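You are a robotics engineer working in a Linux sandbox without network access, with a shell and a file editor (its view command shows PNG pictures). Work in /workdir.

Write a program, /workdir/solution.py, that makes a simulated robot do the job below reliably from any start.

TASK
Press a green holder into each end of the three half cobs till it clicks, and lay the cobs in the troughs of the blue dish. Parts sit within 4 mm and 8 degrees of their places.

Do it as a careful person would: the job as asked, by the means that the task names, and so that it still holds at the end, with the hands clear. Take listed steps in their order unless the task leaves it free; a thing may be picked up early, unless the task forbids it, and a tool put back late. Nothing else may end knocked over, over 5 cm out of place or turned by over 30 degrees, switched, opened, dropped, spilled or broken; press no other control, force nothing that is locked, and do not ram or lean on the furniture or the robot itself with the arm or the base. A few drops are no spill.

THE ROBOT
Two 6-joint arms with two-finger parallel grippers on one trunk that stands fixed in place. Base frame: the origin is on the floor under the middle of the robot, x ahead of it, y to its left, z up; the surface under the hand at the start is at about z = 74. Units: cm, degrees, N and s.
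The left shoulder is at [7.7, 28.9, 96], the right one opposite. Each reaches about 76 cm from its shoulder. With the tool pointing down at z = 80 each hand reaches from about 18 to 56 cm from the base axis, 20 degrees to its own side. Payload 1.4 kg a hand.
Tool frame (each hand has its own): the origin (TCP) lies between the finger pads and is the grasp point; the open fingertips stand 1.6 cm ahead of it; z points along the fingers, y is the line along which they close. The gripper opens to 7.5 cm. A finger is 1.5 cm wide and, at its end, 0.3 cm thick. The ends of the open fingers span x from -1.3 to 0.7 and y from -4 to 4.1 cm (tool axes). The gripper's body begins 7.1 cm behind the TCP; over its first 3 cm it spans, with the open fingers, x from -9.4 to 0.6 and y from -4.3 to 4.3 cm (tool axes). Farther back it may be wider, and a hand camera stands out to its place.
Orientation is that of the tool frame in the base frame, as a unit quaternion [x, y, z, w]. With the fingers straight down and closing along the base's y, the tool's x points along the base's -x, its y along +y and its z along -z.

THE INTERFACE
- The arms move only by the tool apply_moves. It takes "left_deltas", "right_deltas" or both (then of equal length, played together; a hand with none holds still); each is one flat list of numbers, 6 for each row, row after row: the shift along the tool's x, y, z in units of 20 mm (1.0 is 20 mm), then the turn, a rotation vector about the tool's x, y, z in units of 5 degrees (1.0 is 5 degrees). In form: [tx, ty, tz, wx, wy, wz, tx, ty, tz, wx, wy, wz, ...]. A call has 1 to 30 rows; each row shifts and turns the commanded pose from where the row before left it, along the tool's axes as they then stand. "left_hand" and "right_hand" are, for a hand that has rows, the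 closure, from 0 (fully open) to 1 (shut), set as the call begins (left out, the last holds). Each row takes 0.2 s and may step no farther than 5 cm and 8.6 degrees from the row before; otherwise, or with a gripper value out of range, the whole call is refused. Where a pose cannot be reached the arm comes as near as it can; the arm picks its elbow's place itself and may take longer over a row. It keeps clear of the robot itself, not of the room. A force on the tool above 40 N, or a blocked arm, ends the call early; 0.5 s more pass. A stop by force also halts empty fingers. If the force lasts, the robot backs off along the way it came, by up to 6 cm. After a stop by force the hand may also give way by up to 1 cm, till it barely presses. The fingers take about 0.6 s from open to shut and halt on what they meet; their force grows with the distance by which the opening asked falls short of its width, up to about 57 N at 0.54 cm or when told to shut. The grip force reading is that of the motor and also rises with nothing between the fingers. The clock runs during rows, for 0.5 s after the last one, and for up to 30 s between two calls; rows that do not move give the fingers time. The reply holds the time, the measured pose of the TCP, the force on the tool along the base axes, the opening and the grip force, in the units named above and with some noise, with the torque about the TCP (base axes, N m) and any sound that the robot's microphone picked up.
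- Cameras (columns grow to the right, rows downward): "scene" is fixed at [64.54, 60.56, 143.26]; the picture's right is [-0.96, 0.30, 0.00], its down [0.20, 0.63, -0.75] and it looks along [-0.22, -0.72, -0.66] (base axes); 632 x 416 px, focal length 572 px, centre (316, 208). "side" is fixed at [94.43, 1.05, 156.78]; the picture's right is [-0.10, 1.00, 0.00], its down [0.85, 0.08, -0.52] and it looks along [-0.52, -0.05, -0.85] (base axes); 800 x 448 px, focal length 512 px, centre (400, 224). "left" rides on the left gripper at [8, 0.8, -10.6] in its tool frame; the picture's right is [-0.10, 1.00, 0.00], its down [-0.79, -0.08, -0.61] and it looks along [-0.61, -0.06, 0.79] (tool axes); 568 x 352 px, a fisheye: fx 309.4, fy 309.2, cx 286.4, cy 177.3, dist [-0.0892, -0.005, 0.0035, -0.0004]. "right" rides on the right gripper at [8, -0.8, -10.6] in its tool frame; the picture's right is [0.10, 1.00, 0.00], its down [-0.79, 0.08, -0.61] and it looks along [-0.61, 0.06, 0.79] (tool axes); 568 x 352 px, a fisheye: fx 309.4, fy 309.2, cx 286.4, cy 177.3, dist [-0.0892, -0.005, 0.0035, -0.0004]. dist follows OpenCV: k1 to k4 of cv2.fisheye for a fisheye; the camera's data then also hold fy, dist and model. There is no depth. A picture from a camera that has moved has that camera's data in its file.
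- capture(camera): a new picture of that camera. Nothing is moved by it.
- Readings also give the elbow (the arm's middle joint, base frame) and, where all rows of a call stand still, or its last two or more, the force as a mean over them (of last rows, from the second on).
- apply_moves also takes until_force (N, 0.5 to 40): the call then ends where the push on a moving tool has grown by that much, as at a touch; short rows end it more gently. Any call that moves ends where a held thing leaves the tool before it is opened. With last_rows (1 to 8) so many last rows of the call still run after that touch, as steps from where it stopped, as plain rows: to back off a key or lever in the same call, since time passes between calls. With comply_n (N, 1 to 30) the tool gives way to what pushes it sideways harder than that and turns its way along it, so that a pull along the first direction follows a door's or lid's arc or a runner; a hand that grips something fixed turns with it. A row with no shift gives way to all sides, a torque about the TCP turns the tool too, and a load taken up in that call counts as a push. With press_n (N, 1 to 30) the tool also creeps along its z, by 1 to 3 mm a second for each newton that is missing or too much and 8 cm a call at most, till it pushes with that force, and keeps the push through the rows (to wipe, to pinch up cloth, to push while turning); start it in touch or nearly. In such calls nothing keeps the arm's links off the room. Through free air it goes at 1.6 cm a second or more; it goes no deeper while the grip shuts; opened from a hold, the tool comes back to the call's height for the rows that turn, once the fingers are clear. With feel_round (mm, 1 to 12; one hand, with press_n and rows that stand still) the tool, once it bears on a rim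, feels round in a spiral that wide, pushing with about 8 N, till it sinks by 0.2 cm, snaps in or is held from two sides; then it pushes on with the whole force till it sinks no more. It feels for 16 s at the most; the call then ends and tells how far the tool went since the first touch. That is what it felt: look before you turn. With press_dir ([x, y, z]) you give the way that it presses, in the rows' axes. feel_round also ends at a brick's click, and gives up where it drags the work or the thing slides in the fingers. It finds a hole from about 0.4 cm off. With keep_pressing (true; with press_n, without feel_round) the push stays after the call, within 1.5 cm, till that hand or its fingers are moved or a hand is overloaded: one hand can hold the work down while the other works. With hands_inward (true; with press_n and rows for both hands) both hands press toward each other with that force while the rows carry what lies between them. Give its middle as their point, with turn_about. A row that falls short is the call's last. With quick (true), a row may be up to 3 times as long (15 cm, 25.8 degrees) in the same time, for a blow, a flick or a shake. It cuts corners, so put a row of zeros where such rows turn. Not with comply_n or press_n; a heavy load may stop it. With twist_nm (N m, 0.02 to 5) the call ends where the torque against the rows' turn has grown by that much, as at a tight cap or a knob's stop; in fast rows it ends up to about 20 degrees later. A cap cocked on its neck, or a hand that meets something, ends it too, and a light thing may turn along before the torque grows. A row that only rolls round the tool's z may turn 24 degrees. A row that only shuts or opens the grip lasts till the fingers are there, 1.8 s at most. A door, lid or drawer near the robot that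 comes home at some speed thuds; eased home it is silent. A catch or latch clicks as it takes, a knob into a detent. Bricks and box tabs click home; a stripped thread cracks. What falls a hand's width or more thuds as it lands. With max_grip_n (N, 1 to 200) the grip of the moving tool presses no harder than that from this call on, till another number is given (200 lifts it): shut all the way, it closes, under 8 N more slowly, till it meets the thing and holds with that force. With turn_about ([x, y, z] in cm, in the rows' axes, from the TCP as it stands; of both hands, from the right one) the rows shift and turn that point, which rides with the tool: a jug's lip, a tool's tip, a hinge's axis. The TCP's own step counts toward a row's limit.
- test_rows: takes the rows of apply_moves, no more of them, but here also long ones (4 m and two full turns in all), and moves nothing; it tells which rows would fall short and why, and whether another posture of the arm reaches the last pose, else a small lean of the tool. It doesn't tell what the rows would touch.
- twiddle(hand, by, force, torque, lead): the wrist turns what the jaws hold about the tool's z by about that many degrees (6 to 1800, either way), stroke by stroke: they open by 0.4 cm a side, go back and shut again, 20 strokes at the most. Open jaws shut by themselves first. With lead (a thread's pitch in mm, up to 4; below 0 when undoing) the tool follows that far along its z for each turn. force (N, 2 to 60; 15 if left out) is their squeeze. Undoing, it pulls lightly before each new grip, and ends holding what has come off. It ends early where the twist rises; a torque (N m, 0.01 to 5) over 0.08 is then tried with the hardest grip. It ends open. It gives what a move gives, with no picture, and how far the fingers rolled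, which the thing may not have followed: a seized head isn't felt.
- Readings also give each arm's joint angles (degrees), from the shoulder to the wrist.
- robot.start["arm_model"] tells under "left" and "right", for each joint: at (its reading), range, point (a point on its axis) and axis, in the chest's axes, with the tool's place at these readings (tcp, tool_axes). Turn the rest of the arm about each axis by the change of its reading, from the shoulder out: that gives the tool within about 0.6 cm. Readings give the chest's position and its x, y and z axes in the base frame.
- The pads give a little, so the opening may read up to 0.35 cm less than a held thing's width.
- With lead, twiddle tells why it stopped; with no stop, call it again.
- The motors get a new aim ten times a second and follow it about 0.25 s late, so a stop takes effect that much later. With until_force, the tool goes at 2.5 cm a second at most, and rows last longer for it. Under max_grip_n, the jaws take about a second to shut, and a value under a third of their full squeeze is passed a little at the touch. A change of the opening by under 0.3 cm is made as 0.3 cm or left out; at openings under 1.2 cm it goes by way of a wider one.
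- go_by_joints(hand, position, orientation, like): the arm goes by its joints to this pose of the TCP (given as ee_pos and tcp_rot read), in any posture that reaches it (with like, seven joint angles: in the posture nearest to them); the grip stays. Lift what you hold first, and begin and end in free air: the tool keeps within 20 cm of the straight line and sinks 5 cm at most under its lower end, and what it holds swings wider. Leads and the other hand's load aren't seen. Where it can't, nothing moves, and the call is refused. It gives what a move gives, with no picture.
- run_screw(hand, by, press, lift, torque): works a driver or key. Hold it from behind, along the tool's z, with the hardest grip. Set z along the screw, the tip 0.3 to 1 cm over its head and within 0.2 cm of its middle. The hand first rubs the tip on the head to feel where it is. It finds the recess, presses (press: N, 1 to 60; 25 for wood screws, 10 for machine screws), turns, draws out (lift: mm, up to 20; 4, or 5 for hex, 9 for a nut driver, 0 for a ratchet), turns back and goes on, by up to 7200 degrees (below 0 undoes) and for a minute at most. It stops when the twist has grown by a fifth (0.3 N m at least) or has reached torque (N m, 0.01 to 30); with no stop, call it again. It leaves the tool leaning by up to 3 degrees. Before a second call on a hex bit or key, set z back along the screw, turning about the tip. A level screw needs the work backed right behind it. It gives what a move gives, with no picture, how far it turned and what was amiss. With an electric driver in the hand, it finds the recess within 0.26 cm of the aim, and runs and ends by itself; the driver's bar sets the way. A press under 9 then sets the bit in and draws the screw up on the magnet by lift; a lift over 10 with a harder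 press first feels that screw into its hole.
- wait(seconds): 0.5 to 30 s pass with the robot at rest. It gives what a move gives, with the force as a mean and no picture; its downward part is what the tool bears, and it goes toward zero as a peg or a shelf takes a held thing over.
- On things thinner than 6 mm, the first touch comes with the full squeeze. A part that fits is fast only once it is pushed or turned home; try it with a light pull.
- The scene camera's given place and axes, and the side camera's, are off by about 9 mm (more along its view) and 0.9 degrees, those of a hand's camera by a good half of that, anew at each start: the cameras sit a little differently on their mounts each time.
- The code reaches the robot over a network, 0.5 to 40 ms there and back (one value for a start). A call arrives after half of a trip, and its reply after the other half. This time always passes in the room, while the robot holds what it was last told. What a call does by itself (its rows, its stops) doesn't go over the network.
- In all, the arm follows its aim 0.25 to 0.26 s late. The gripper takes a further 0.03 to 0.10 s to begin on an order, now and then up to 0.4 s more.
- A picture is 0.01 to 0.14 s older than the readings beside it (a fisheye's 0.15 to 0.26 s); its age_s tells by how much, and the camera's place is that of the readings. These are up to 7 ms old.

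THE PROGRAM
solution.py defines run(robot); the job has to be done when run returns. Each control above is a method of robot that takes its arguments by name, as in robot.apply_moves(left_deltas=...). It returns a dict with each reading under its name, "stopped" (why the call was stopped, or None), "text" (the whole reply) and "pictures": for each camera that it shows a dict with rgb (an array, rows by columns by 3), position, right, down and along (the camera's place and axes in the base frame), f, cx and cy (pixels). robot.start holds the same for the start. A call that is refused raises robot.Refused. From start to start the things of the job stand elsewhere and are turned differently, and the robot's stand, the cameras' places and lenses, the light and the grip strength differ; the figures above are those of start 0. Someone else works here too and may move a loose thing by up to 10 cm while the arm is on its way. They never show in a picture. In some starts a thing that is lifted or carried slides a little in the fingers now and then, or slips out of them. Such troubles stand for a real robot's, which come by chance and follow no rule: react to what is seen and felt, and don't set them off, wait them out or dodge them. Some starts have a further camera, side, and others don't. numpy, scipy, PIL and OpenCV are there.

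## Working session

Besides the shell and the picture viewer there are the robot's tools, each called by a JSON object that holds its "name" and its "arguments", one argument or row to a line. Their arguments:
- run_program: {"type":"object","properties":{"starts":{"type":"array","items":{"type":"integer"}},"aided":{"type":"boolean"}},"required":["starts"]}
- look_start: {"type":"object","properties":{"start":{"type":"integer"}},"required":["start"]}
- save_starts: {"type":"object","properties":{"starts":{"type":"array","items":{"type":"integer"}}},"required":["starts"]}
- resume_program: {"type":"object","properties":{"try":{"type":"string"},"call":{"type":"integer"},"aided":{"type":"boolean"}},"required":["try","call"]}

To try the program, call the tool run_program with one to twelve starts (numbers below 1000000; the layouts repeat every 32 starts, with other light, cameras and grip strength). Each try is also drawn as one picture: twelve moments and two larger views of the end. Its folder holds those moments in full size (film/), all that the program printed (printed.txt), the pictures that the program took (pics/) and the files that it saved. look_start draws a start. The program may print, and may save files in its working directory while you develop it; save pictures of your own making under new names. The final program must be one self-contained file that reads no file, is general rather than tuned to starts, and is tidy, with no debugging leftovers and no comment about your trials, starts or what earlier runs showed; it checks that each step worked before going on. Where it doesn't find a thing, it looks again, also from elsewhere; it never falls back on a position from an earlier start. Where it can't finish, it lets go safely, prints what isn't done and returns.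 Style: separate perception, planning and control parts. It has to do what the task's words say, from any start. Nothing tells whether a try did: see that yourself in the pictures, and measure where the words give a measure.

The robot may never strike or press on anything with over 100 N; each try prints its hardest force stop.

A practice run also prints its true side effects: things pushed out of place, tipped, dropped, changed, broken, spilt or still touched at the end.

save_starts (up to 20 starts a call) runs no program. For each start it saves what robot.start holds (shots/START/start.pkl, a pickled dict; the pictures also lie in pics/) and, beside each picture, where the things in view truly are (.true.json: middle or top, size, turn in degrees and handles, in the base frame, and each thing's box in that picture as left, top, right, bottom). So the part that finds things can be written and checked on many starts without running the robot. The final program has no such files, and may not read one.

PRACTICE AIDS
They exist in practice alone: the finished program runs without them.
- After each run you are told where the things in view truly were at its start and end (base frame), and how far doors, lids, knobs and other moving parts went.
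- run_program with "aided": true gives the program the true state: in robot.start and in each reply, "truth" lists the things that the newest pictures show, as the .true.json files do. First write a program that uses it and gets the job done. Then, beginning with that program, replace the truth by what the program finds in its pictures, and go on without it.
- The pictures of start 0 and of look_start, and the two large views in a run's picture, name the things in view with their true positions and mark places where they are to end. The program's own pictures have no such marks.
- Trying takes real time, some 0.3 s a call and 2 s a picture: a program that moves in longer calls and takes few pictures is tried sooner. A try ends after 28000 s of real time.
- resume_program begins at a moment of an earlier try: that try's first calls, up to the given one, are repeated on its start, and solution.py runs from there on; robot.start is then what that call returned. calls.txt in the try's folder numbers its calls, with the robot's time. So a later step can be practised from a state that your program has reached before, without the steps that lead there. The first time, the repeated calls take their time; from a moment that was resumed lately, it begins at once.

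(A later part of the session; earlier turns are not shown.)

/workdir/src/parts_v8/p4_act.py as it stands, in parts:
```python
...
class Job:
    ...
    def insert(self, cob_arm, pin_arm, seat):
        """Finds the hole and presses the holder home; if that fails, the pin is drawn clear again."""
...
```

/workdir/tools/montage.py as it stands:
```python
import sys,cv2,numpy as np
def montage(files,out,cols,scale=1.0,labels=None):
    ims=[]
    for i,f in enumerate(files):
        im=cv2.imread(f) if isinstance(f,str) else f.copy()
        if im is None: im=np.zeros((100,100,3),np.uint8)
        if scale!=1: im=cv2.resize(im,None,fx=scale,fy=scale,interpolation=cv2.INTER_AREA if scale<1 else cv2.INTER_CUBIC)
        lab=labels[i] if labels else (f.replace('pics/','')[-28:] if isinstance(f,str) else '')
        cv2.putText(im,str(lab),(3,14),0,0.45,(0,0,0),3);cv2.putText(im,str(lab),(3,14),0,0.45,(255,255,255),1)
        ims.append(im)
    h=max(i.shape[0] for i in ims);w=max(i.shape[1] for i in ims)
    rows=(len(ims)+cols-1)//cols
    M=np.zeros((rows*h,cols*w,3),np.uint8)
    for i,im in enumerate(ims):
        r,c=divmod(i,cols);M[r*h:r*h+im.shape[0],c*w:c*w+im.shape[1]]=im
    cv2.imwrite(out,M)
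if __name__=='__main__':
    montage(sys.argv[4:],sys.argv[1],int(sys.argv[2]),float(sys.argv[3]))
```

View /tmp/m1.png

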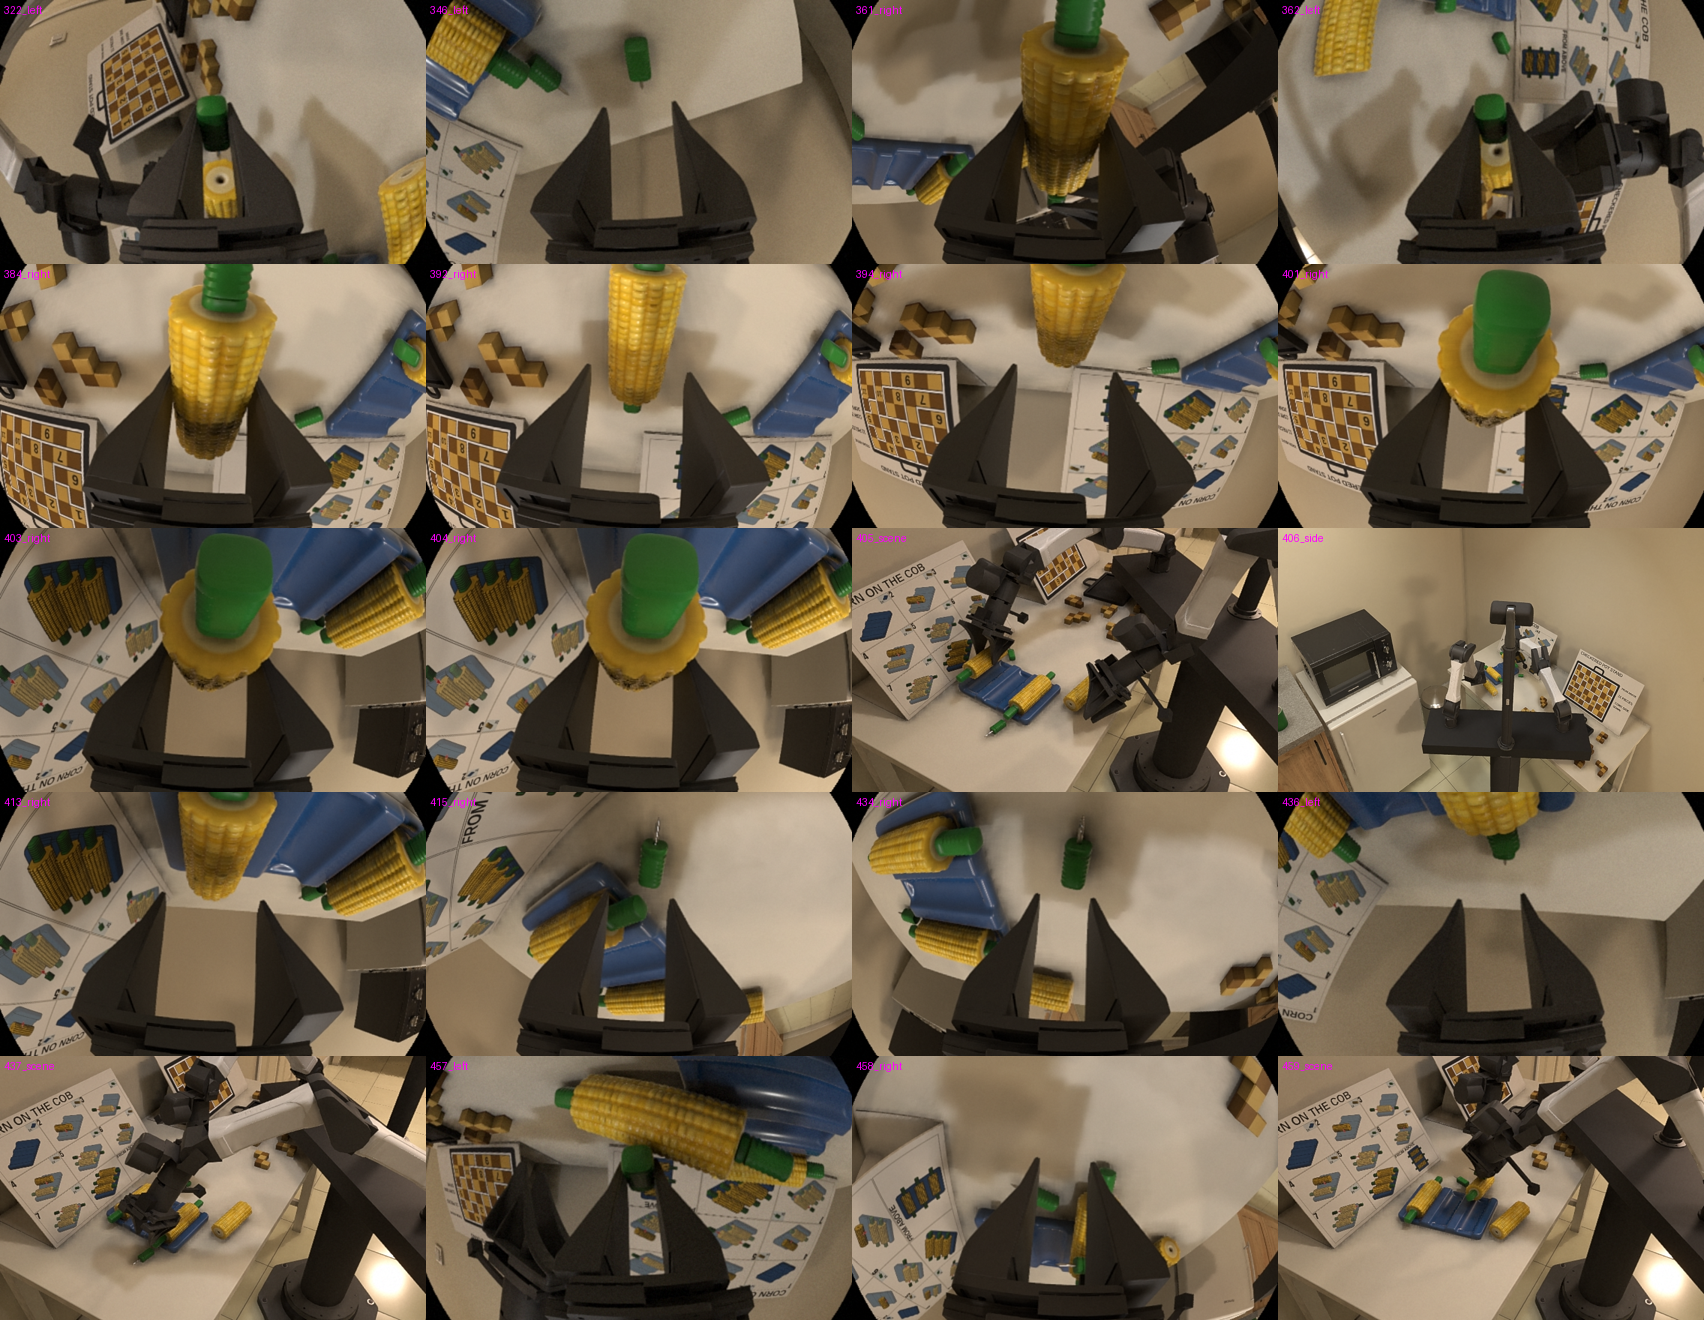

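```bash
cd /workdir && python3 - <<'P'
import sys;sys.path.insert(0,'tools')
from montage import montage
d='runs/034_start1050/pics/'
montage([d+n+'.png' for n in '264_left 265_scene 280_left 346_left 405_scene 436_left 437_scene 457_left 459_scene 461_left 463_scene 495_scene'.split()],'/tmp/m2.png',3,1.0)
P
grep -n "" runs/034_start1050/calls.txt | sed -n '385,425p' | tr '\n' ';'
```

```text
385:385 647.2 s apply_moves;386:386 648.4 s apply_moves;387:387 649.5 s apply_moves;388:388 650.7 s apply_moves;389:389 652.2 s apply_moves;390:390 654.4 s apply_moves;391:391 654.4 s capture;392:392 660.5 s apply_moves;393:393 660.5 s capture;394:394 660.6 s capture;395:395 662.6 s apply_moves;396:396 663.8 s apply_moves;397:397 664.9 s apply_moves;398:398 666.1 s apply_moves;399:399 667.2 s apply_moves;400:400 668.3 s apply_moves;401:401 670.1 s apply_moves;402:402 672.2 s apply_moves;403:403 675.0 s apply_moves;404:404 679.8 s apply_moves;405:405 681.5 s apply_moves;406:406 683.1 s apply_moves;407:407 684.4 s apply_moves;408:408 685.6 s apply_moves;409:409 686.7 s apply_moves;410:410 687.8 s apply_moves;411:411 689.0 s apply_moves;412:412 690.1 s apply_moves;413:413 691.2 s apply_moves;414:414 691.3 s capture;415:415 691.3 s capture;416:416 691.3 s capture;417:417 691.4 s capture;418:418 692.2 s capture;419:419 692.2 s capture;420:420 692.3 s capture;421:421 692.3 s capture;422:422 698.1 s apply_moves;423:423 698.1 s capture;424:424 706.3 s apply_moves;425:425 706.3 s capture;
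```

View /tmp/m2.png

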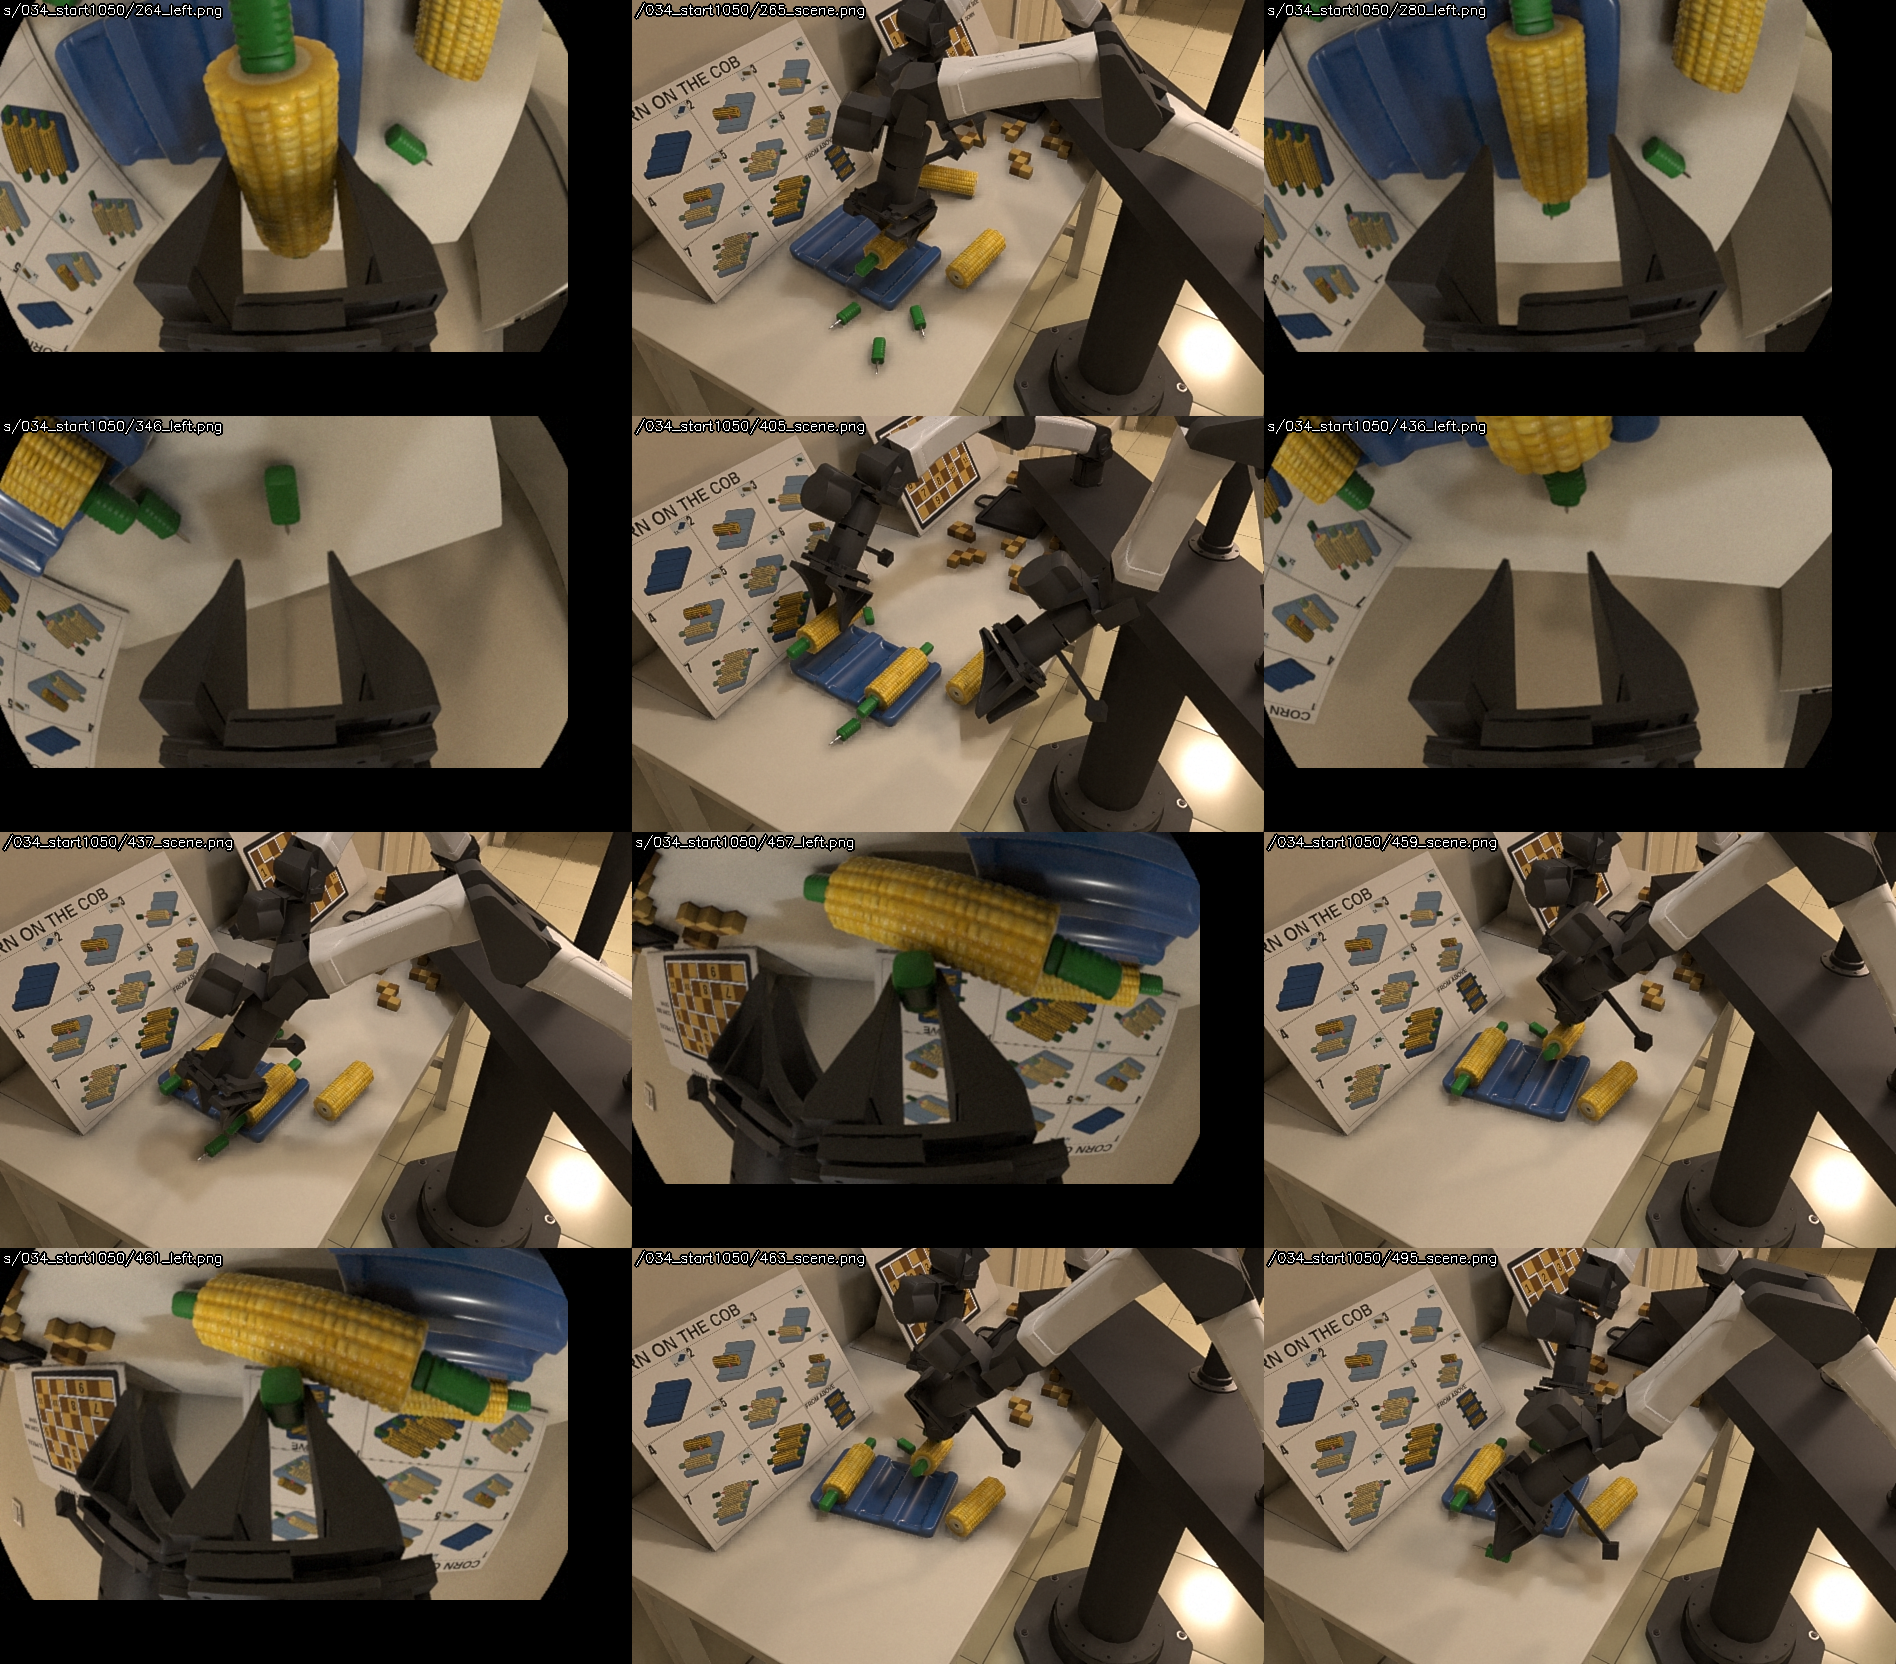

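```bash
cd /workdir && cat parts/p3_plan.py
```

```text
# ======================================================================================
# Planning: grips, places, meetings of the hands and the ways between them
# ======================================================================================

HOVER = 5.0             # height above a grip or a place from which the hand comes straight down
STANDOFF = 6.0          # how far out of its seat a holder starts, and the open hand ends
ROOMY = 1.2             # gap kept on the way,
ARMS_APART = 3.3        # and the wider one from the other arm
SIDE_BY_SIDE = 22.0     # between the middles of the two arms, seen from above
JOINT_LEVERS = np.array([45, 45, 35, 22, 18, 12])
PRESS_FORCE = 27.0
SERVO_LAG_LIMIT = .46   # a joint that lags its aim by much more counts as blocked
VIEW_ABOVE_FINGERS = 12 * DEG
LOOK_FLOOR = TABLE + 9
CROSSED_ROLLS = np.radians([90, -90])   # of the holder against the cob; these keep the two hands best apart
ANY_ROLL = np.radians([45, 90, 135, -45, -90, -135])
RAKE_HOVER = 3.0
RAKE_CONTACTS = np.array([(-.75, .6, -.5), (-.4, .5, .2), (-.1, .4, .85), (.1, .3, 1.4)])     # on a shut finger's back


class Grips:
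    """Ways to grip a lying thing: tool poses in its frame, with the opening to come in with.

    A row holds: the side of the tool (along its x) to which the thing's +x points, how far the
    fingers slant toward that +x, where along the axis they grip, how far the hand leans round
    the axis, a half turn of the thing or none, the opening, and a penalty.  The fingers end
    at a depth below the axis, and are told to shut as far as 'shut'.
    """

    def __init__(self, rows, depth, shut=0.0):
        self.rows, self.depth, self.shut = rows, depth, shut
        side, self.slant, self.along, lean, turned, self.opening, penalty = rows.T
        self.penalty = penalty - penalty.min(initial=np.inf)
        slant, lean = self.slant * DEG, lean * DEG
        down_x, down_z = -side * np.sin(slant), np.cos(slant)
        deep = depth - np.abs(np.sin(lean)) * self.opening / 2
        back = (deep - .485 * np.abs(down_x)) / (.5 * down_x + down_z)
        self.tools = (rot(Z, turned * np.pi) @ shift(self.along) @ rot(X, lean) @ rot(Y, -slant)
                      @ rot(Z, np.pi * (side > 0)) @ rot(Y, np.pi) @ shift(back / 2 - TIP[X], 0, back - TIP[Z]))

    def only(self, mask):
        return Grips(self.rows[mask], self.depth, self.shut)


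def grip_rows(side, slants, best, alongs, leans, turns, openings):
    rows = grid([side], slants, alongs, leans, turns, openings)
    penalty = (abs(rows[:, 1] - best) / 25 + abs(rows[:, 2] - alongs[0]) + abs(rows[:, 3]) / 10
               + (openings[0] - rows[:, 5]) / 2)
    return np.c_[rows, penalty]


# For pressing, the pin points away from the hand's camera, which then sees the hole just beyond it.
PRESS_GRIPS = Grips(grip_rows(-1, (13, 20, 27, 34, 40), 23, (-.3,), (0,), (0,), (4, 2.9)), .65)
COB_GRIPS = Grips(grip_rows(-1, (0, 8, 15, 22, 30), 12, (0,), (0,), (0, 1), (6.6, 5.6)), 1.1)
LAYING_GRIPS = Grips(grip_rows(-1, (0, 8, 15, 22, 30, 36, 42), 12, (0, -1.2, -2.4, -3.5), (0, -10, 10), (0, 1),
                               (6.6, 5.6)), 1.1)
LAYING_ROLLS = rot(X, np.radians([0, -6, 6]))
# A holder is carried with a mild squeeze: a hard one could shoot it out of leaning fingers.
CARRY_GRIPS = {
    HOLDER: Grips(np.concatenate([grip_rows(side, (-42, -35, -25, -12, 0, 12, 25, 35, 42), 0, (0, -.9, .9),
                                            (0, -12, 12, -22, 22), (0,), (3.6, 2.7)) for side in (-1, 1)]), .65, 1.45),
    COB: Grips(np.concatenate([grip_rows(-1, (-30, -15, 0, 15, 30, 40), 10, (0, -2, 2), leans, (0, 1), widths)
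                               for leans, widths in (((0, -12, 12), (6.6, 5.6)), ((-23, 23, -33, 33), (5.5,)))]), 1.9)}


@dataclass
class Grip:
    tool: np.ndarray
    opening: float
    shut: float
    slant: float
    score: float


@dataclass
class Rake:
    """A stroke of the shut fingers, laid over the far edge of a holder."""
    arm: Arm
    tool: np.ndarray
    pull: np.ndarray
    lane: list      # the bodies that hand and holder sweep


@dataclass
class Meeting:
    """Where the cob is held for a press, and the seat of the holder in the cob's frame."""
    cob: np.ndarray
    seat: np.ndarray


class Planner:
    def __init__(self, scene):
        self.scene = scene
        self.random = np.random.default_rng(0)
        self.looks = {arm: [rest(arm)] for arm in scene.arms}
        self.lanes = []     # bodies that things are not to be put into: the lanes kept for raking,
        self.shunned = []   # and places where putting something down has failed

    # ---- what is free

    def obstacles(self, ignore=()):
        lying = [thing for thing in self.scene.things if thing.arm is None and thing not in ignore]
        return TORSO + self.scene.fixtures + [body for thing in lying for body in thing.bodies()]

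    def laid_cobs(self):
        """The bodies that will stand in the dish when the job is done."""
        parts = [(COB, np.eye(4))] + [(HOLDER, mouth(end) @ SEATED) for end in (-1, 1)]
        return [(solid, trough @ local) for trough in self.scene.troughs()
                for kind, local in parts for solid in kind.solids]

    def reach_of(self, arm, joints=None, opening=None, loaded=True):
        """The bodies of an arm and of what it carries."""
        bodies = arm.bodies(joints, opening)
        if loaded and arm.load:
            bodies += arm.load.bodies(arm.tool(joints) @ arm.load.pose.value)
        return bodies

    def gaps(self, balls, obstacles):
        """Least gap from the obstacles, the table, what may lie beside the parts and the room beyond."""
        height = balls[..., Z] - balls[..., 3] - TABLE
        beside = np.maximum(height - 3, 3.5 - self.scene.outside(balls, self.scene.patch))
        room = -self.scene.outside(balls, self.scene.fence) - balls[..., 3]
        return np.minimum(np.minimum(np.minimum(height, beside), room).min(-1), clearance(balls, obstacles))

    def rate(self, arm, tools, openings, obstacles, lift=HOVER, leeway=False):
        """Score for coming straight down to each tool pose; -inf where that cannot be done."""
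        joints = arm.solve(shift(z=np.array([0, lift / 2, lift]))[:, None] @ tools)
        slack = arm.slack(joints).min(0)
        score = np.full(len(tools), -np.inf)
        able = np.flatnonzero(slack > (0 if leeway else 3 * DEG))
        if able.size:
            gap = self.gaps(balls_of(arm.bodies(joints[:, able], openings[able])), obstacles).min(0) + .1 * leeway
            score[able] = np.where(gap > .08, np.minimum(slack[able] / DEG, 18) / 9 + 4 * np.minimum(gap, .3), -np.inf)
        return score

    # ---- grips and places

    def grips(self, arm, thing, grips, place=None, more_obstacles=()):
        """The grips by which the arm can take a thing, or leave it at a place, best first."""
        place = thing.place() if place is None else place
        tools = upright(place) @ grips.tools
        score = self.rate(arm, tools, grips.opening, [*self.obstacles([thing]), *more_obstacles]) - grips.penalty
        return [Grip(grips.tools[k], grips.opening[k], grips.shut, grips.slant[k], score[k])
                for k in np.argsort(-score) if np.isfinite(score[k])]

    def laying_grips(self, arm, cob, grips, trough):
        """Those of the cob grips with which the arm can also lay the cob in the trough."""
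        tools = (shift(z=.35) @ trough @ LAYING_ROLLS[:, None] @ grips.tools).reshape(-1, 4, 4)
        score = self.rate(arm, tools, np.full(len(tools), release_opening(cob)), self.obstacles([cob]))
        either_way_round = np.isfinite(score).reshape(len(LAYING_ROLLS), -1, 2, 2).any((0, 2))
        return grips.only(either_way_round.repeat(2, 0).ravel())

    def laying_place(self, arm):
        """The pose in a free trough, far ones first, at which the arm can best leave its cob; or None."""
        places = [trough @ roll @ rot(Z, turn) @ arm.load.roll for trough in self.scene.free_troughs(arm.load)
                  for roll in LAYING_ROLLS for turn in (0, np.pi)]
        places = np.reshape(places, (-1, 4, 4))
        return self.best_place(arm, places, np.linalg.norm(places[:, :2, 3], axis=1) / 2 - 8 * abs(places[:, Z, Y]))

    def best_place(self, arm, places, bonus=0):
        """The place, of several, at which the arm can best leave what it holds."""
        if not len(places):
            return None
        tools = shift(z=.35) @ places @ inverse(arm.load.pose.value)
        score = self.rate(arm, tools, np.full(len(tools), release_opening(arm.load)), self.obstacles()) + bonus
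        return places[np.argmax(score)] if np.isfinite(score.max()) else None

    def free_spots(self, thing):
        """Poses on the table among the parts at which a thing would lie free, and their gaps."""
        spots = self.scene.patch_points(2.0)
        turns = np.arange(24) * 15 * DEG
        poses = (shift(*spots.T, TABLE + thing.kind.half_size[Z])[:, None] @ rot(Z, turns)).reshape(-1, 4, 4)
        balls = balls_of(thing.bodies(poses))
        gap = clearance(balls, self.obstacles([thing]) + self.laid_cobs() + self.lanes + self.shunned)
        free = (gap > 1.5) & (self.scene.outside(balls, self.scene.patch).max(-1) < -1)
        return poses[free], gap[free]

    def resting_place(self, arm):
        """A free spot near by at which the arm can leave its load: level if it can, or else on one end; or None."""
        thing = arm.load
        spots, gaps = self.free_spots(thing)
        spots = spots[np.argsort(np.linalg.norm(spots[:, :3, 3] - thing.place()[:3, 3], axis=1) - 6 * gaps)]
        for pitch, first in itertools.product(np.radians([0, -10, 10, -20, 20]), range(0, min(len(spots), 1800), 600)):
            tilt = shift(z=thing.kind.half_size[X] * abs(np.sin(pitch))) @ rot(Y, pitch)
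            place = self.best_place(arm, spots[first:first + 600] @ tilt @ thing.roll)
            if place is not None:
                return place
        return None

    def staging(self, thing, giver, tools, taker, wanted):
        """A free spot to which the giver, by one of its tool poses, can bring a thing for the taker.

        Returns the index of the tool pose and the spot, or None.
        """
        spots, gap = self.free_spots(thing)
        if not len(spots) or not len(tools) or not len(wanted.tools):
            return None
        ease = lambda arm, poses: np.minimum(arm.slack(arm.solve(spots[:, None] @ poses)) / DEG, 20) / 9
        wide = wanted.only(wanted.opening == wanted.opening.max())
        giving = ease(giver, tools) - .15 * np.arange(len(tools))
        distance = np.linalg.norm(spots[:, :2, 3] - thing.place()[:2, 3], axis=1)
        score = (ease(taker, wide.tools) - wide.penalty).max(1) + giving.max(1) + gap / 3 - distance / 40
        if wanted is PRESS_GRIPS:
            score -= self.cramps(taker, spots)
        opening = np.array([release_opening(thing)])
        for k in np.argsort(-score)[:240:3]:
            for j in np.argsort(-giving[k])[:3]:
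                tool = shift(z=.15) @ spots[k] @ tools[j]
                if np.isfinite(self.rate(giver, tool[None], opening, self.obstacles([thing]))[0]):
                    taken = self.grips(taker, thing, wanted, spots[k])
                    if taken and taken[0].score > 1:
                        return j, spots[k]
        return None

    def relay(self, thing, taker, wanted, givers):
        """(arm, grip, spot): a move of the thing after which the taker can grip it as wanted, or is nearer to that."""
        carry = CARRY_GRIPS[thing.kind]
        options = [(arm, self.grips(arm, thing, carry)) for arm in givers]
        options = sorted([option for option in options if option[1]], key=lambda option: -option[1][0].score)
        for second_hand in (False, True):
            for giver, grips in options:
                grips = list({(grip.slant, grip.tool[0, 0] > 0): grip for grip in grips[::-1]}.values())
                grips.sort(key=lambda grip: -grip.score)
                tools = np.array([grip.tool for grip in grips[:8]])
                goal = (giver, carry.only(carry.penalty < .5)) if second_hand else (taker, wanted)
                found = None if second_hand and grips[0].score > 2 else self.staging(thing, giver, tools, *goal)
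                if found:
                    return giver, grips[found[0]], found[1]
        return None

    def ease_of_grip(self, holder, more_obstacles=()):
        """The score of the best grip by which any arm can pick a holder up."""
        return max((grip.score for arm in self.scene.arms
                    for grip in self.grips(arm, holder, CARRY_GRIPS[HOLDER], None, more_obstacles)), default=-np.inf)

    def beyond_grip(self):
        """The holders that no arm can pick up, at least once the dish is filled; nearest first."""
        far = [holder for holder in self.scene.loose(HOLDER) if np.isinf(self.ease_of_grip(holder, self.laid_cobs()))]
        return sorted(far, key=lambda holder: 10 * holder.failures
                      + min(np.linalg.norm((holder.place() - arm.root.value)[:3, 3]) for arm in self.scene.arms))

    def rake(self, holder, arms, ignore=()):
        """The best stroke that draws a holder nearer; None if there is none."""
        obstacles = self.obstacles([holder, *ignore])
        place = holder.place()
        best, best_score = None, -np.inf
        for arm, swerve in itertools.product(arms, (0, -15, 15, -30, 30, -45, 45)):
            way = (place - arm.root.value)[:2, 3]
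            azimuth = np.arctan2(way[Y], way[X]) + swerve * DEG
            tools, penalty = raking_tools(place, azimuth)
            score = self.rate(arm, tools, np.zeros(len(tools)), obstacles, RAKE_HOVER) - penalty
            lane = []
            for length in np.arange(0, 13, 2):
                pull = shift(*-length * rot(Z, azimuth)[:3, X])
                tools, score, penalty = (values[np.isfinite(score)] for values in (tools, score, penalty))
                balls = balls_of(holder.bodies(pull @ place))
                room = clearance(balls, obstacles)
                if not len(tools) or length and (room < .4 or self.scene.outside(balls, self.scene.patch).max() > 1):
                    break
                hands = balls_of(arm.bodies(arm.solve(pull @ tools), np.zeros(len(tools))))
                gap = clearance(hands, obstacles)
                rating = self.rate(arm, pull @ tools, np.zeros(len(tools)), obstacles, RAKE_HOVER) - penalty
                score = np.where(gap > .6, np.minimum(score, rating + np.minimum(gap, 2) - 2), -np.inf)
                total = score.max() + min(room, 2.5) + length * np.cos(swerve * DEG) / 2.5 - abs(swerve) / 30
                lane.append(pull)
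                if length >= 4 and total > best_score:
                    best, best_score = (arm, tools[np.argmax(score)], list(lane)), total
        if best is None:
            return None
        arm, tool, lane = best
        swept = [body for pull in lane[::-2]
                 for body in holder.bodies(pull @ place) + arm.bodies(arm.solve(pull @ tool), 0)]
        return Rake(arm, tool, lane[-1][:3, 3], swept)

    def blockers(self, holders):
        """Keeps lanes for raking the holders, and returns the things that lie in these."""
        movable = self.scene.loose(HOLDER) + self.scene.loose(COB)
        rakes = [self.rake(holder, self.scene.arms, movable) for holder in holders]
        self.lanes = [body for rake in rakes if rake for body in rake.lane]
        return [thing for thing in movable
                if thing not in holders and clearance(balls_of(thing.bodies()), self.lanes) < 1]

    # ---- the order of the work

    def cramps(self, arm, places):
        """Whether reaching for holders at these places leaves the other hand no room to wait over the table."""
        shoulder, other = (each.root.value[:2, 3] for each in (arm, self.scene.other(arm)))
        spots = self.scene.patch_points(4.0)
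        waiting = np.linspace(other, spots[np.linalg.norm(spots - other, axis=1) < 56], 6)[3:]
        reaching = np.linspace(shoulder, places[..., None, :2, 3], 6)[3:]
        apart = np.min([np.linalg.norm(first - second, axis=-1) for first in reaching for second in waiting], 0)
        return apart.max(-1, initial=0) < SIDE_BY_SIDE

    def ready_holders(self, arm):
        """(holder, grip) pairs that the arm can take for pressing, best first: easy ones, and those near the dish."""
        dish = inverse(self.scene.dish.place())
        pairs = [(holder, self.grips(arm, holder, PRESS_GRIPS)) for holder in self.scene.loose(HOLDER)]
        pairs = [(holder, grips[holder.failures % len(grips)]) for holder, grips in pairs if grips]
        return sorted(pairs, key=lambda pair: abs((dish @ pair[0].place())[X, 3]) / 8 - pair[1].score
                      + 2 * pair[0].failures + 3 * self.cramps(arm, pair[0].place()))

    def jobs(self):
        """(arm, cob, grips) for the cobs that are not done, cheapest first.

        The grips suit a free trough where that can be had; if not, the cob is gripped anew once it has its holders.
        """
        scene = self.scene
        cobs = [cob for cob in scene.loose(COB) if not scene.is_done(cob)]
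        ready = {scene.other(arm): len(self.ready_holders(arm)) + 2 * bool(arm.load) for arm in scene.arms}
        options = []
        for cob in cobs:
            family = LAYING_GRIPS if len(cob.holders) == 2 else COB_GRIPS
            ways = [(arm, family, 3) for arm in scene.arms if family is COB_GRIPS]
            for trough in scene.free_troughs(cob):
                usable = {arm: self.laying_grips(arm, cob, family, trough) for arm in scene.arms}
                usable = {arm: grips for arm, grips in usable.items() if len(grips.tools)}
                ways += [(arm, grips, .6 * len(usable) + abs(grips.along).min() / 4) for arm, grips in usable.items()]
            for arm, grips, cost in ways:
                direct = self.grips(arm, cob, grips)
                cost += (max(0, 2 - len(cob.holders) - ready[arm]) - 2 * len(cob.holders)
                         + (-direct[0].score / 10 if direct else 1.5) + cob.failures / 2 + 2 * bool(arm.load))
                options.append((cost, arm, cob, grips))
        return [option[1:] for option in sorted(options, key=lambda option: option[0])]

    # ---- where the hands meet

    def meeting(self, cob_arm, pin_arm, ends, rolls=CROSSED_ROLLS):
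        """Where the hands can bring holder and cob together and press hardest; (end, Meeting) or None."""
        cob, holder = cob_arm.load, pin_arm.load
        seats = [(end, mouth(end) @ SEATED @ rot(X, roll)) for end in ends for roll in rolls]
        spots = self.scene.patch_points(2.0)
        count = 12000
        obstacles = self.obstacles()
        found = []
        for end, seat in seats:
            places = shift(*spots[self.random.integers(len(spots), size=count)].T,
                           self.random.uniform(TABLE + 6, TABLE + 24, count))
            places[:, :3, :3] = Rotation.random(count, random_state=self.random).as_matrix()
            for spread in (1, .5, 0):
                score, pairs = self.rate_meetings(cob_arm, pin_arm, places, seat, obstacles)
                order = np.argsort(-score)[:40]
                places, score, pairs = places[order], score[order], pairs[:, order]
                if spread:
                    steps = self.random.normal(size=(40 * 40, 6)) * spread * np.array([2.5] * 3 + [10 * DEG] * 3)
                    moved = shift(*steps[:, :3].T)
                    moved[:, :3, :3] = Rotation.from_rotvec(steps[:, 3:]).as_matrix()
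                    places = np.r_[places, np.repeat(places, 40, 0) @ moved]
            found += [(value, end, Meeting(place, seat), pairs[:, k])
                      for k, (value, place) in enumerate(zip(score, places)) if np.isfinite(value)]
        for _, end, meeting, (holding, seated, apart) in sorted(found, key=lambda entry: -entry[0]):
            way = np.linspace(seated, apart, 3)
            hand = balls_of(pin_arm.bodies(way, 3.5))
            if clearance(hand, cob_arm.bodies(holding)).min() > .9:
                return end, meeting
        return None

    def rate_meetings(self, cob_arm, pin_arm, places, seat, obstacles):
        """Scores of cob poses for a press, and the joints: cob arm, pin arm seated and pin arm apart."""
        in_hand = inverse(pin_arm.load.pose.value)
        seats = places @ seat
        joints = np.array([cob_arm.solve(places @ inverse(cob_arm.load.pose.value)), pin_arm.solve(seats @ in_hand),
                           pin_arm.solve(seats @ shift(-STANDOFF) @ in_hand)])
        arms = (cob_arm, pin_arm, pin_arm)
        slack = np.min([arm.slack(angles) for arm, angles in zip(arms, joints)], 0)
        able = np.flatnonzero((slack > 5 * DEG) & (self.scene.outside(places[:, :3, 3], self.scene.patch) < -2))
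        score = np.full(len(places), -np.inf)
        slack, lag, aims = slack[able], np.zeros(len(able)), joints[:2].copy()
        for arm, angles, push in ((cob_arm, aims[0], -PRESS_FORCE), (pin_arm, aims[1], PRESS_FORCE)):
            give = joint_torques(arm.frames(angles[able]), seats[able, :3, 3], push * seats[able, :3, X]) / STIFFNESS
            angles[able] += give * (1 + FLEX_SHARE)
            slack = np.minimum(slack, arm.slack(angles[able]) + 4 * DEG)
            lag = np.maximum(lag, np.abs(give).max(-1))
        travel = sum(self.distance(joints[k, able], arms[k].joints()) for k in (0, 2))
        overhang = sum(np.maximum(self.scene.outside(poses[able, :3, 3], self.scene.patch) + 4, 0)
                       for poses in (places, seats @ shift(-STANDOFF)))
        score[able] = (np.minimum(slack / DEG, 20) / 8 - 25 * np.maximum(lag - SERVO_LAG_LIMIT, 0) - 2 * lag
                       - travel / 80 - (places[able, Z, 3] - TABLE) / 8 - overhang / 10)
        score[able[slack < 6 * DEG]] = -np.inf
        keep = np.argsort(-score)[:250]
        keep = keep[np.isfinite(score[keep])]
        balls = [balls_of(self.reach_of(arm, angles[keep])) for arm, angles in zip(arms, joints)]
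        gap = np.min([self.gaps(some, obstacles) for some in balls], 0)
        thick = [some[:, :sum(len(solid.balls) for _, solid in cob_arm.links)] for some in balls[:2]]
        between = np.linalg.norm(thick[0][:, :, None, :3] - thick[1][:, None, :, :3], axis=-1)
        between = (between - thick[0][:, :, None, 3] - thick[1][:, None, :, 3]).min((1, 2), initial=FAR)
        aimed = [balls_of(arm.bodies(angles[keep] - arm.zero.value)) for arm, angles in zip(arms, aims)]
        gap = np.min([gap - .5, between, *(clearance(some, TORSO) for some in aimed)], 0)
        result = np.full(len(places), -np.inf)
        result[keep] = score[keep] + np.minimum(gap, 2.5) - 20 * (gap < 1)
        return np.where(result > -15, result, -np.inf), joints

    # ---- looking

    def view(self, arm, target):
        """A posture from which the arm's camera sees a point, unlike those of its last looks; or None."""
        count = 4000
        azimuth, tilt, roll, distance = self.random.uniform((-np.pi, 5 * DEG, -np.pi, 24), (np.pi, 60 * DEG, np.pi, 58),
                                                            (count, 4)).T
        cameras = (shift(*target) @ rot(Z, azimuth) @ rot(Y, np.pi - tilt) @ rot(Z, roll) @ shift(z=-distance)
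                   @ rot(X, -VIEW_ABOVE_FINGERS))
        joints = arm.solve(cameras @ inverse(self.scene.cameras[arm.name].value))
        novelty = np.linalg.norm(joints[:, None, 3:] - np.array(self.looks[arm][-8:])[:, 3:], axis=-1).min(1)
        score = 4 * np.minimum(novelty, .7) - distance / 8 - tilt - self.distance(joints, arm.joints()) / 40
        able = np.flatnonzero((arm.slack(joints) > 8 * DEG) & (abs(joints[:, 5]) < 80 * DEG))
        able = able[np.argsort(-score[able])[:300]]
        other = self.reach_of(self.scene.other(arm))
        balls = balls_of(self.reach_of(arm, joints[able]))
        roomy = ((self.gaps(balls, self.obstacles()) > 2.5) & (clearance(balls, other) > ARMS_APART)
                 & ((balls[..., Z] - balls[..., 3]).min(-1) > LOOK_FLOOR))
        for k in able[roomy]:
            if not hidden(cameras[k, :3, 3], np.array([target]), other, 2).any():
                self.looks[arm].append(joints[k])
                return joints[k]
        return None

    # ---- ways

    @staticmethod
    def distance(first, second):
        return np.linalg.norm((first - second) * JOINT_LEVERS, axis=-1)

    def route(self, arm, goal):
        """Corners, in joint angles, of a free way to the goal; None if none is found."""
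        start = arm.joints()
        obstacles, other = self.obstacles(), self.reach_of(self.scene.other(arm))

        def gaps(joints):
            balls = balls_of(self.reach_of(arm, joints))
            return np.minimum(self.gaps(balls, obstacles), clearance(balls, other) * ROOMY / ARMS_APART)

        ends = np.array([start, goal])
        end_gaps = gaps(ends)
        if end_gaps[1] < 0:
            return None

        def free(joints):
            allowed = (end_gaps - .15 + .08 * self.distance(joints[:, None], ends)).min(1)
            return gaps(joints) > np.minimum(ROOMY, allowed)

        def passable(first, second):
            return free(np.linspace(first, second, int(self.distance(first, second) / 1.2) + 2)).all()

        if passable(start, goal):
            return ends
        lifted = arm.solve(shift(z=np.array([2, 5, 9]))[:, None] @ arm.tool(ends)).reshape(-1, 6)
        for spread in (8, 16, 30):
            along = np.clip(self.random.uniform(-.2, 1.2, (300, 1)), 0, 1)
            scatter = self.random.normal(size=(300, 6)) * self.random.uniform(.2, 1, (300, 1)) * spread / JOINT_LEVERS
            nodes = np.r_[lifted, start + along * (goal - start) + scatter]
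            nodes = np.r_[ends, nodes[(arm.slack(nodes) > 2 * DEG) & free(nodes)][:90]]
            cost = self.distance(nodes[:, None], nodes) ** 1.1
            proven = set()
            for _ in range(250):
                before = dijkstra(cost, indices=1, return_predecessors=True)[1]
                if before[0] < 0:
                    break
                way = [0]
                while way[-1] != 1:
                    way.append(before[way[-1]])
                for a, b in zip(way, way[1:]):
                    if (a, b) not in proven and not passable(nodes[a], nodes[b]):
                        cost[a, b] = cost[b, a] = 0
                        break
                    proven.add((a, b))
                else:
                    return nodes[way]
        return None

    def waiting_places(self, arm, needed):
        """Postures, best first, in which the arm keeps well clear of the bodies that the other arm needs.

        An empty hand is rather drawn in; a load is kept low over the table and off its edge, in case it slips.
        """
        joints = np.array([rest(arm, swing) for swing in (0, 25, 50)])
        count = 2500 if arm.load else 300
        spots = self.scene.patch_points(1.0)
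        spots = spots[self.random.integers(len(spots), size=count)]
        spots[::4] += self.random.uniform(0, 20, (len(spots[::4]), 1)) * unit(arm.root.value[:2, 3] - spots[::4])
        height, swerve, tilt, roll = self.random.uniform((6, -.6, 0, -1.7), (17, .6, 1, 1.7), (count, 4)).T
        way = spots - arm.root.value[:2, 3]
        tools = (shift(*spots.T, TABLE + height) @ rot(Z, np.arctan2(way[:, Y], way[:, X]) + swerve)
                 @ rot(Y, np.pi - tilt) @ rot(Z, roll))
        joints = np.r_[joints, arm.solve(tools)]
        if arm.load:
            cost = np.r_[[500] * 3, 5 * height + 8 * np.maximum(self.scene.outside(spots, self.scene.patch), -9)]
        else:
            cost = np.r_[[-20] * 3, np.zeros(count)]
        able = arm.slack(joints) > 5 * DEG
        joints, cost = joints[able], cost[able]
        balls = balls_of(self.reach_of(arm, joints))
        gap = clearance(balls, needed)
        cost += self.distance(joints, arm.joints()) - 25 * gap
        free = (gap > min(ARMS_APART, gap.max() - .2)) & (self.gaps(balls, self.obstacles()) > ROOMY)
        return joints[[k for k in np.argsort(cost) if free[k]]]


def upright(place):
    """The pose of a lying thing, rolled about its axis till its y is level."""
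    axis = place[:3, X]
    return shift(*place[:3, 3]) @ rot(Z, heading(place)) @ rot(Y, -np.arcsin(np.clip(axis[Z], -1, 1)))


def raking_tools(place, azimuth):
    """Tool poses, pointing along an azimuth, with a finger's back on the far top edge of a holder; and penalties."""
    out = rot(Z, azimuth)[:3, X]
    edge = min(np.array(HOLDER.half_size[:2]) / (abs(out @ upright(place)[:3, :2]) + 1e-6)) - .15
    tilt, roll, contact = grid(np.arange(30, 67, 4), (-105, -90, 90, 105), range(len(RAKE_CONTACTS) + 1)).T
    turns = rot(Z, azimuth) @ rot(Y, np.pi - tilt * DEG) @ rot(Z, roll * DEG)
    points = RAKE_CONTACTS[np.minimum(contact, len(RAKE_CONTACTS) - 1).astype(int)]
    points[:, Y] *= -np.sign(turns[:, Z, Y])
    on_top = contact == len(RAKE_CONTACTS)
    touched = place[:3, 3] + np.where(on_top, .3, edge)[:, None] * out + (HOLDER.half_size[Z] - .1) * UP
    penalty = tilt / 20 + (abs(roll) - 90) / 25 + .2 * contact ** 2 + 3 * on_top
    return shift(*touched.T) @ turns @ shift(*-points.T), penalty


def release_opening(thing):
    return 2 * thing.kind.half_size[Y] + 1.1


def rest(arm, swing=0):
    """A posture drawn in, high up in front of the arm's own shoulder, or swung outward by some degrees."""
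    return np.radians([swing * arm.side, -10, 108, 62, 0, 0])
```

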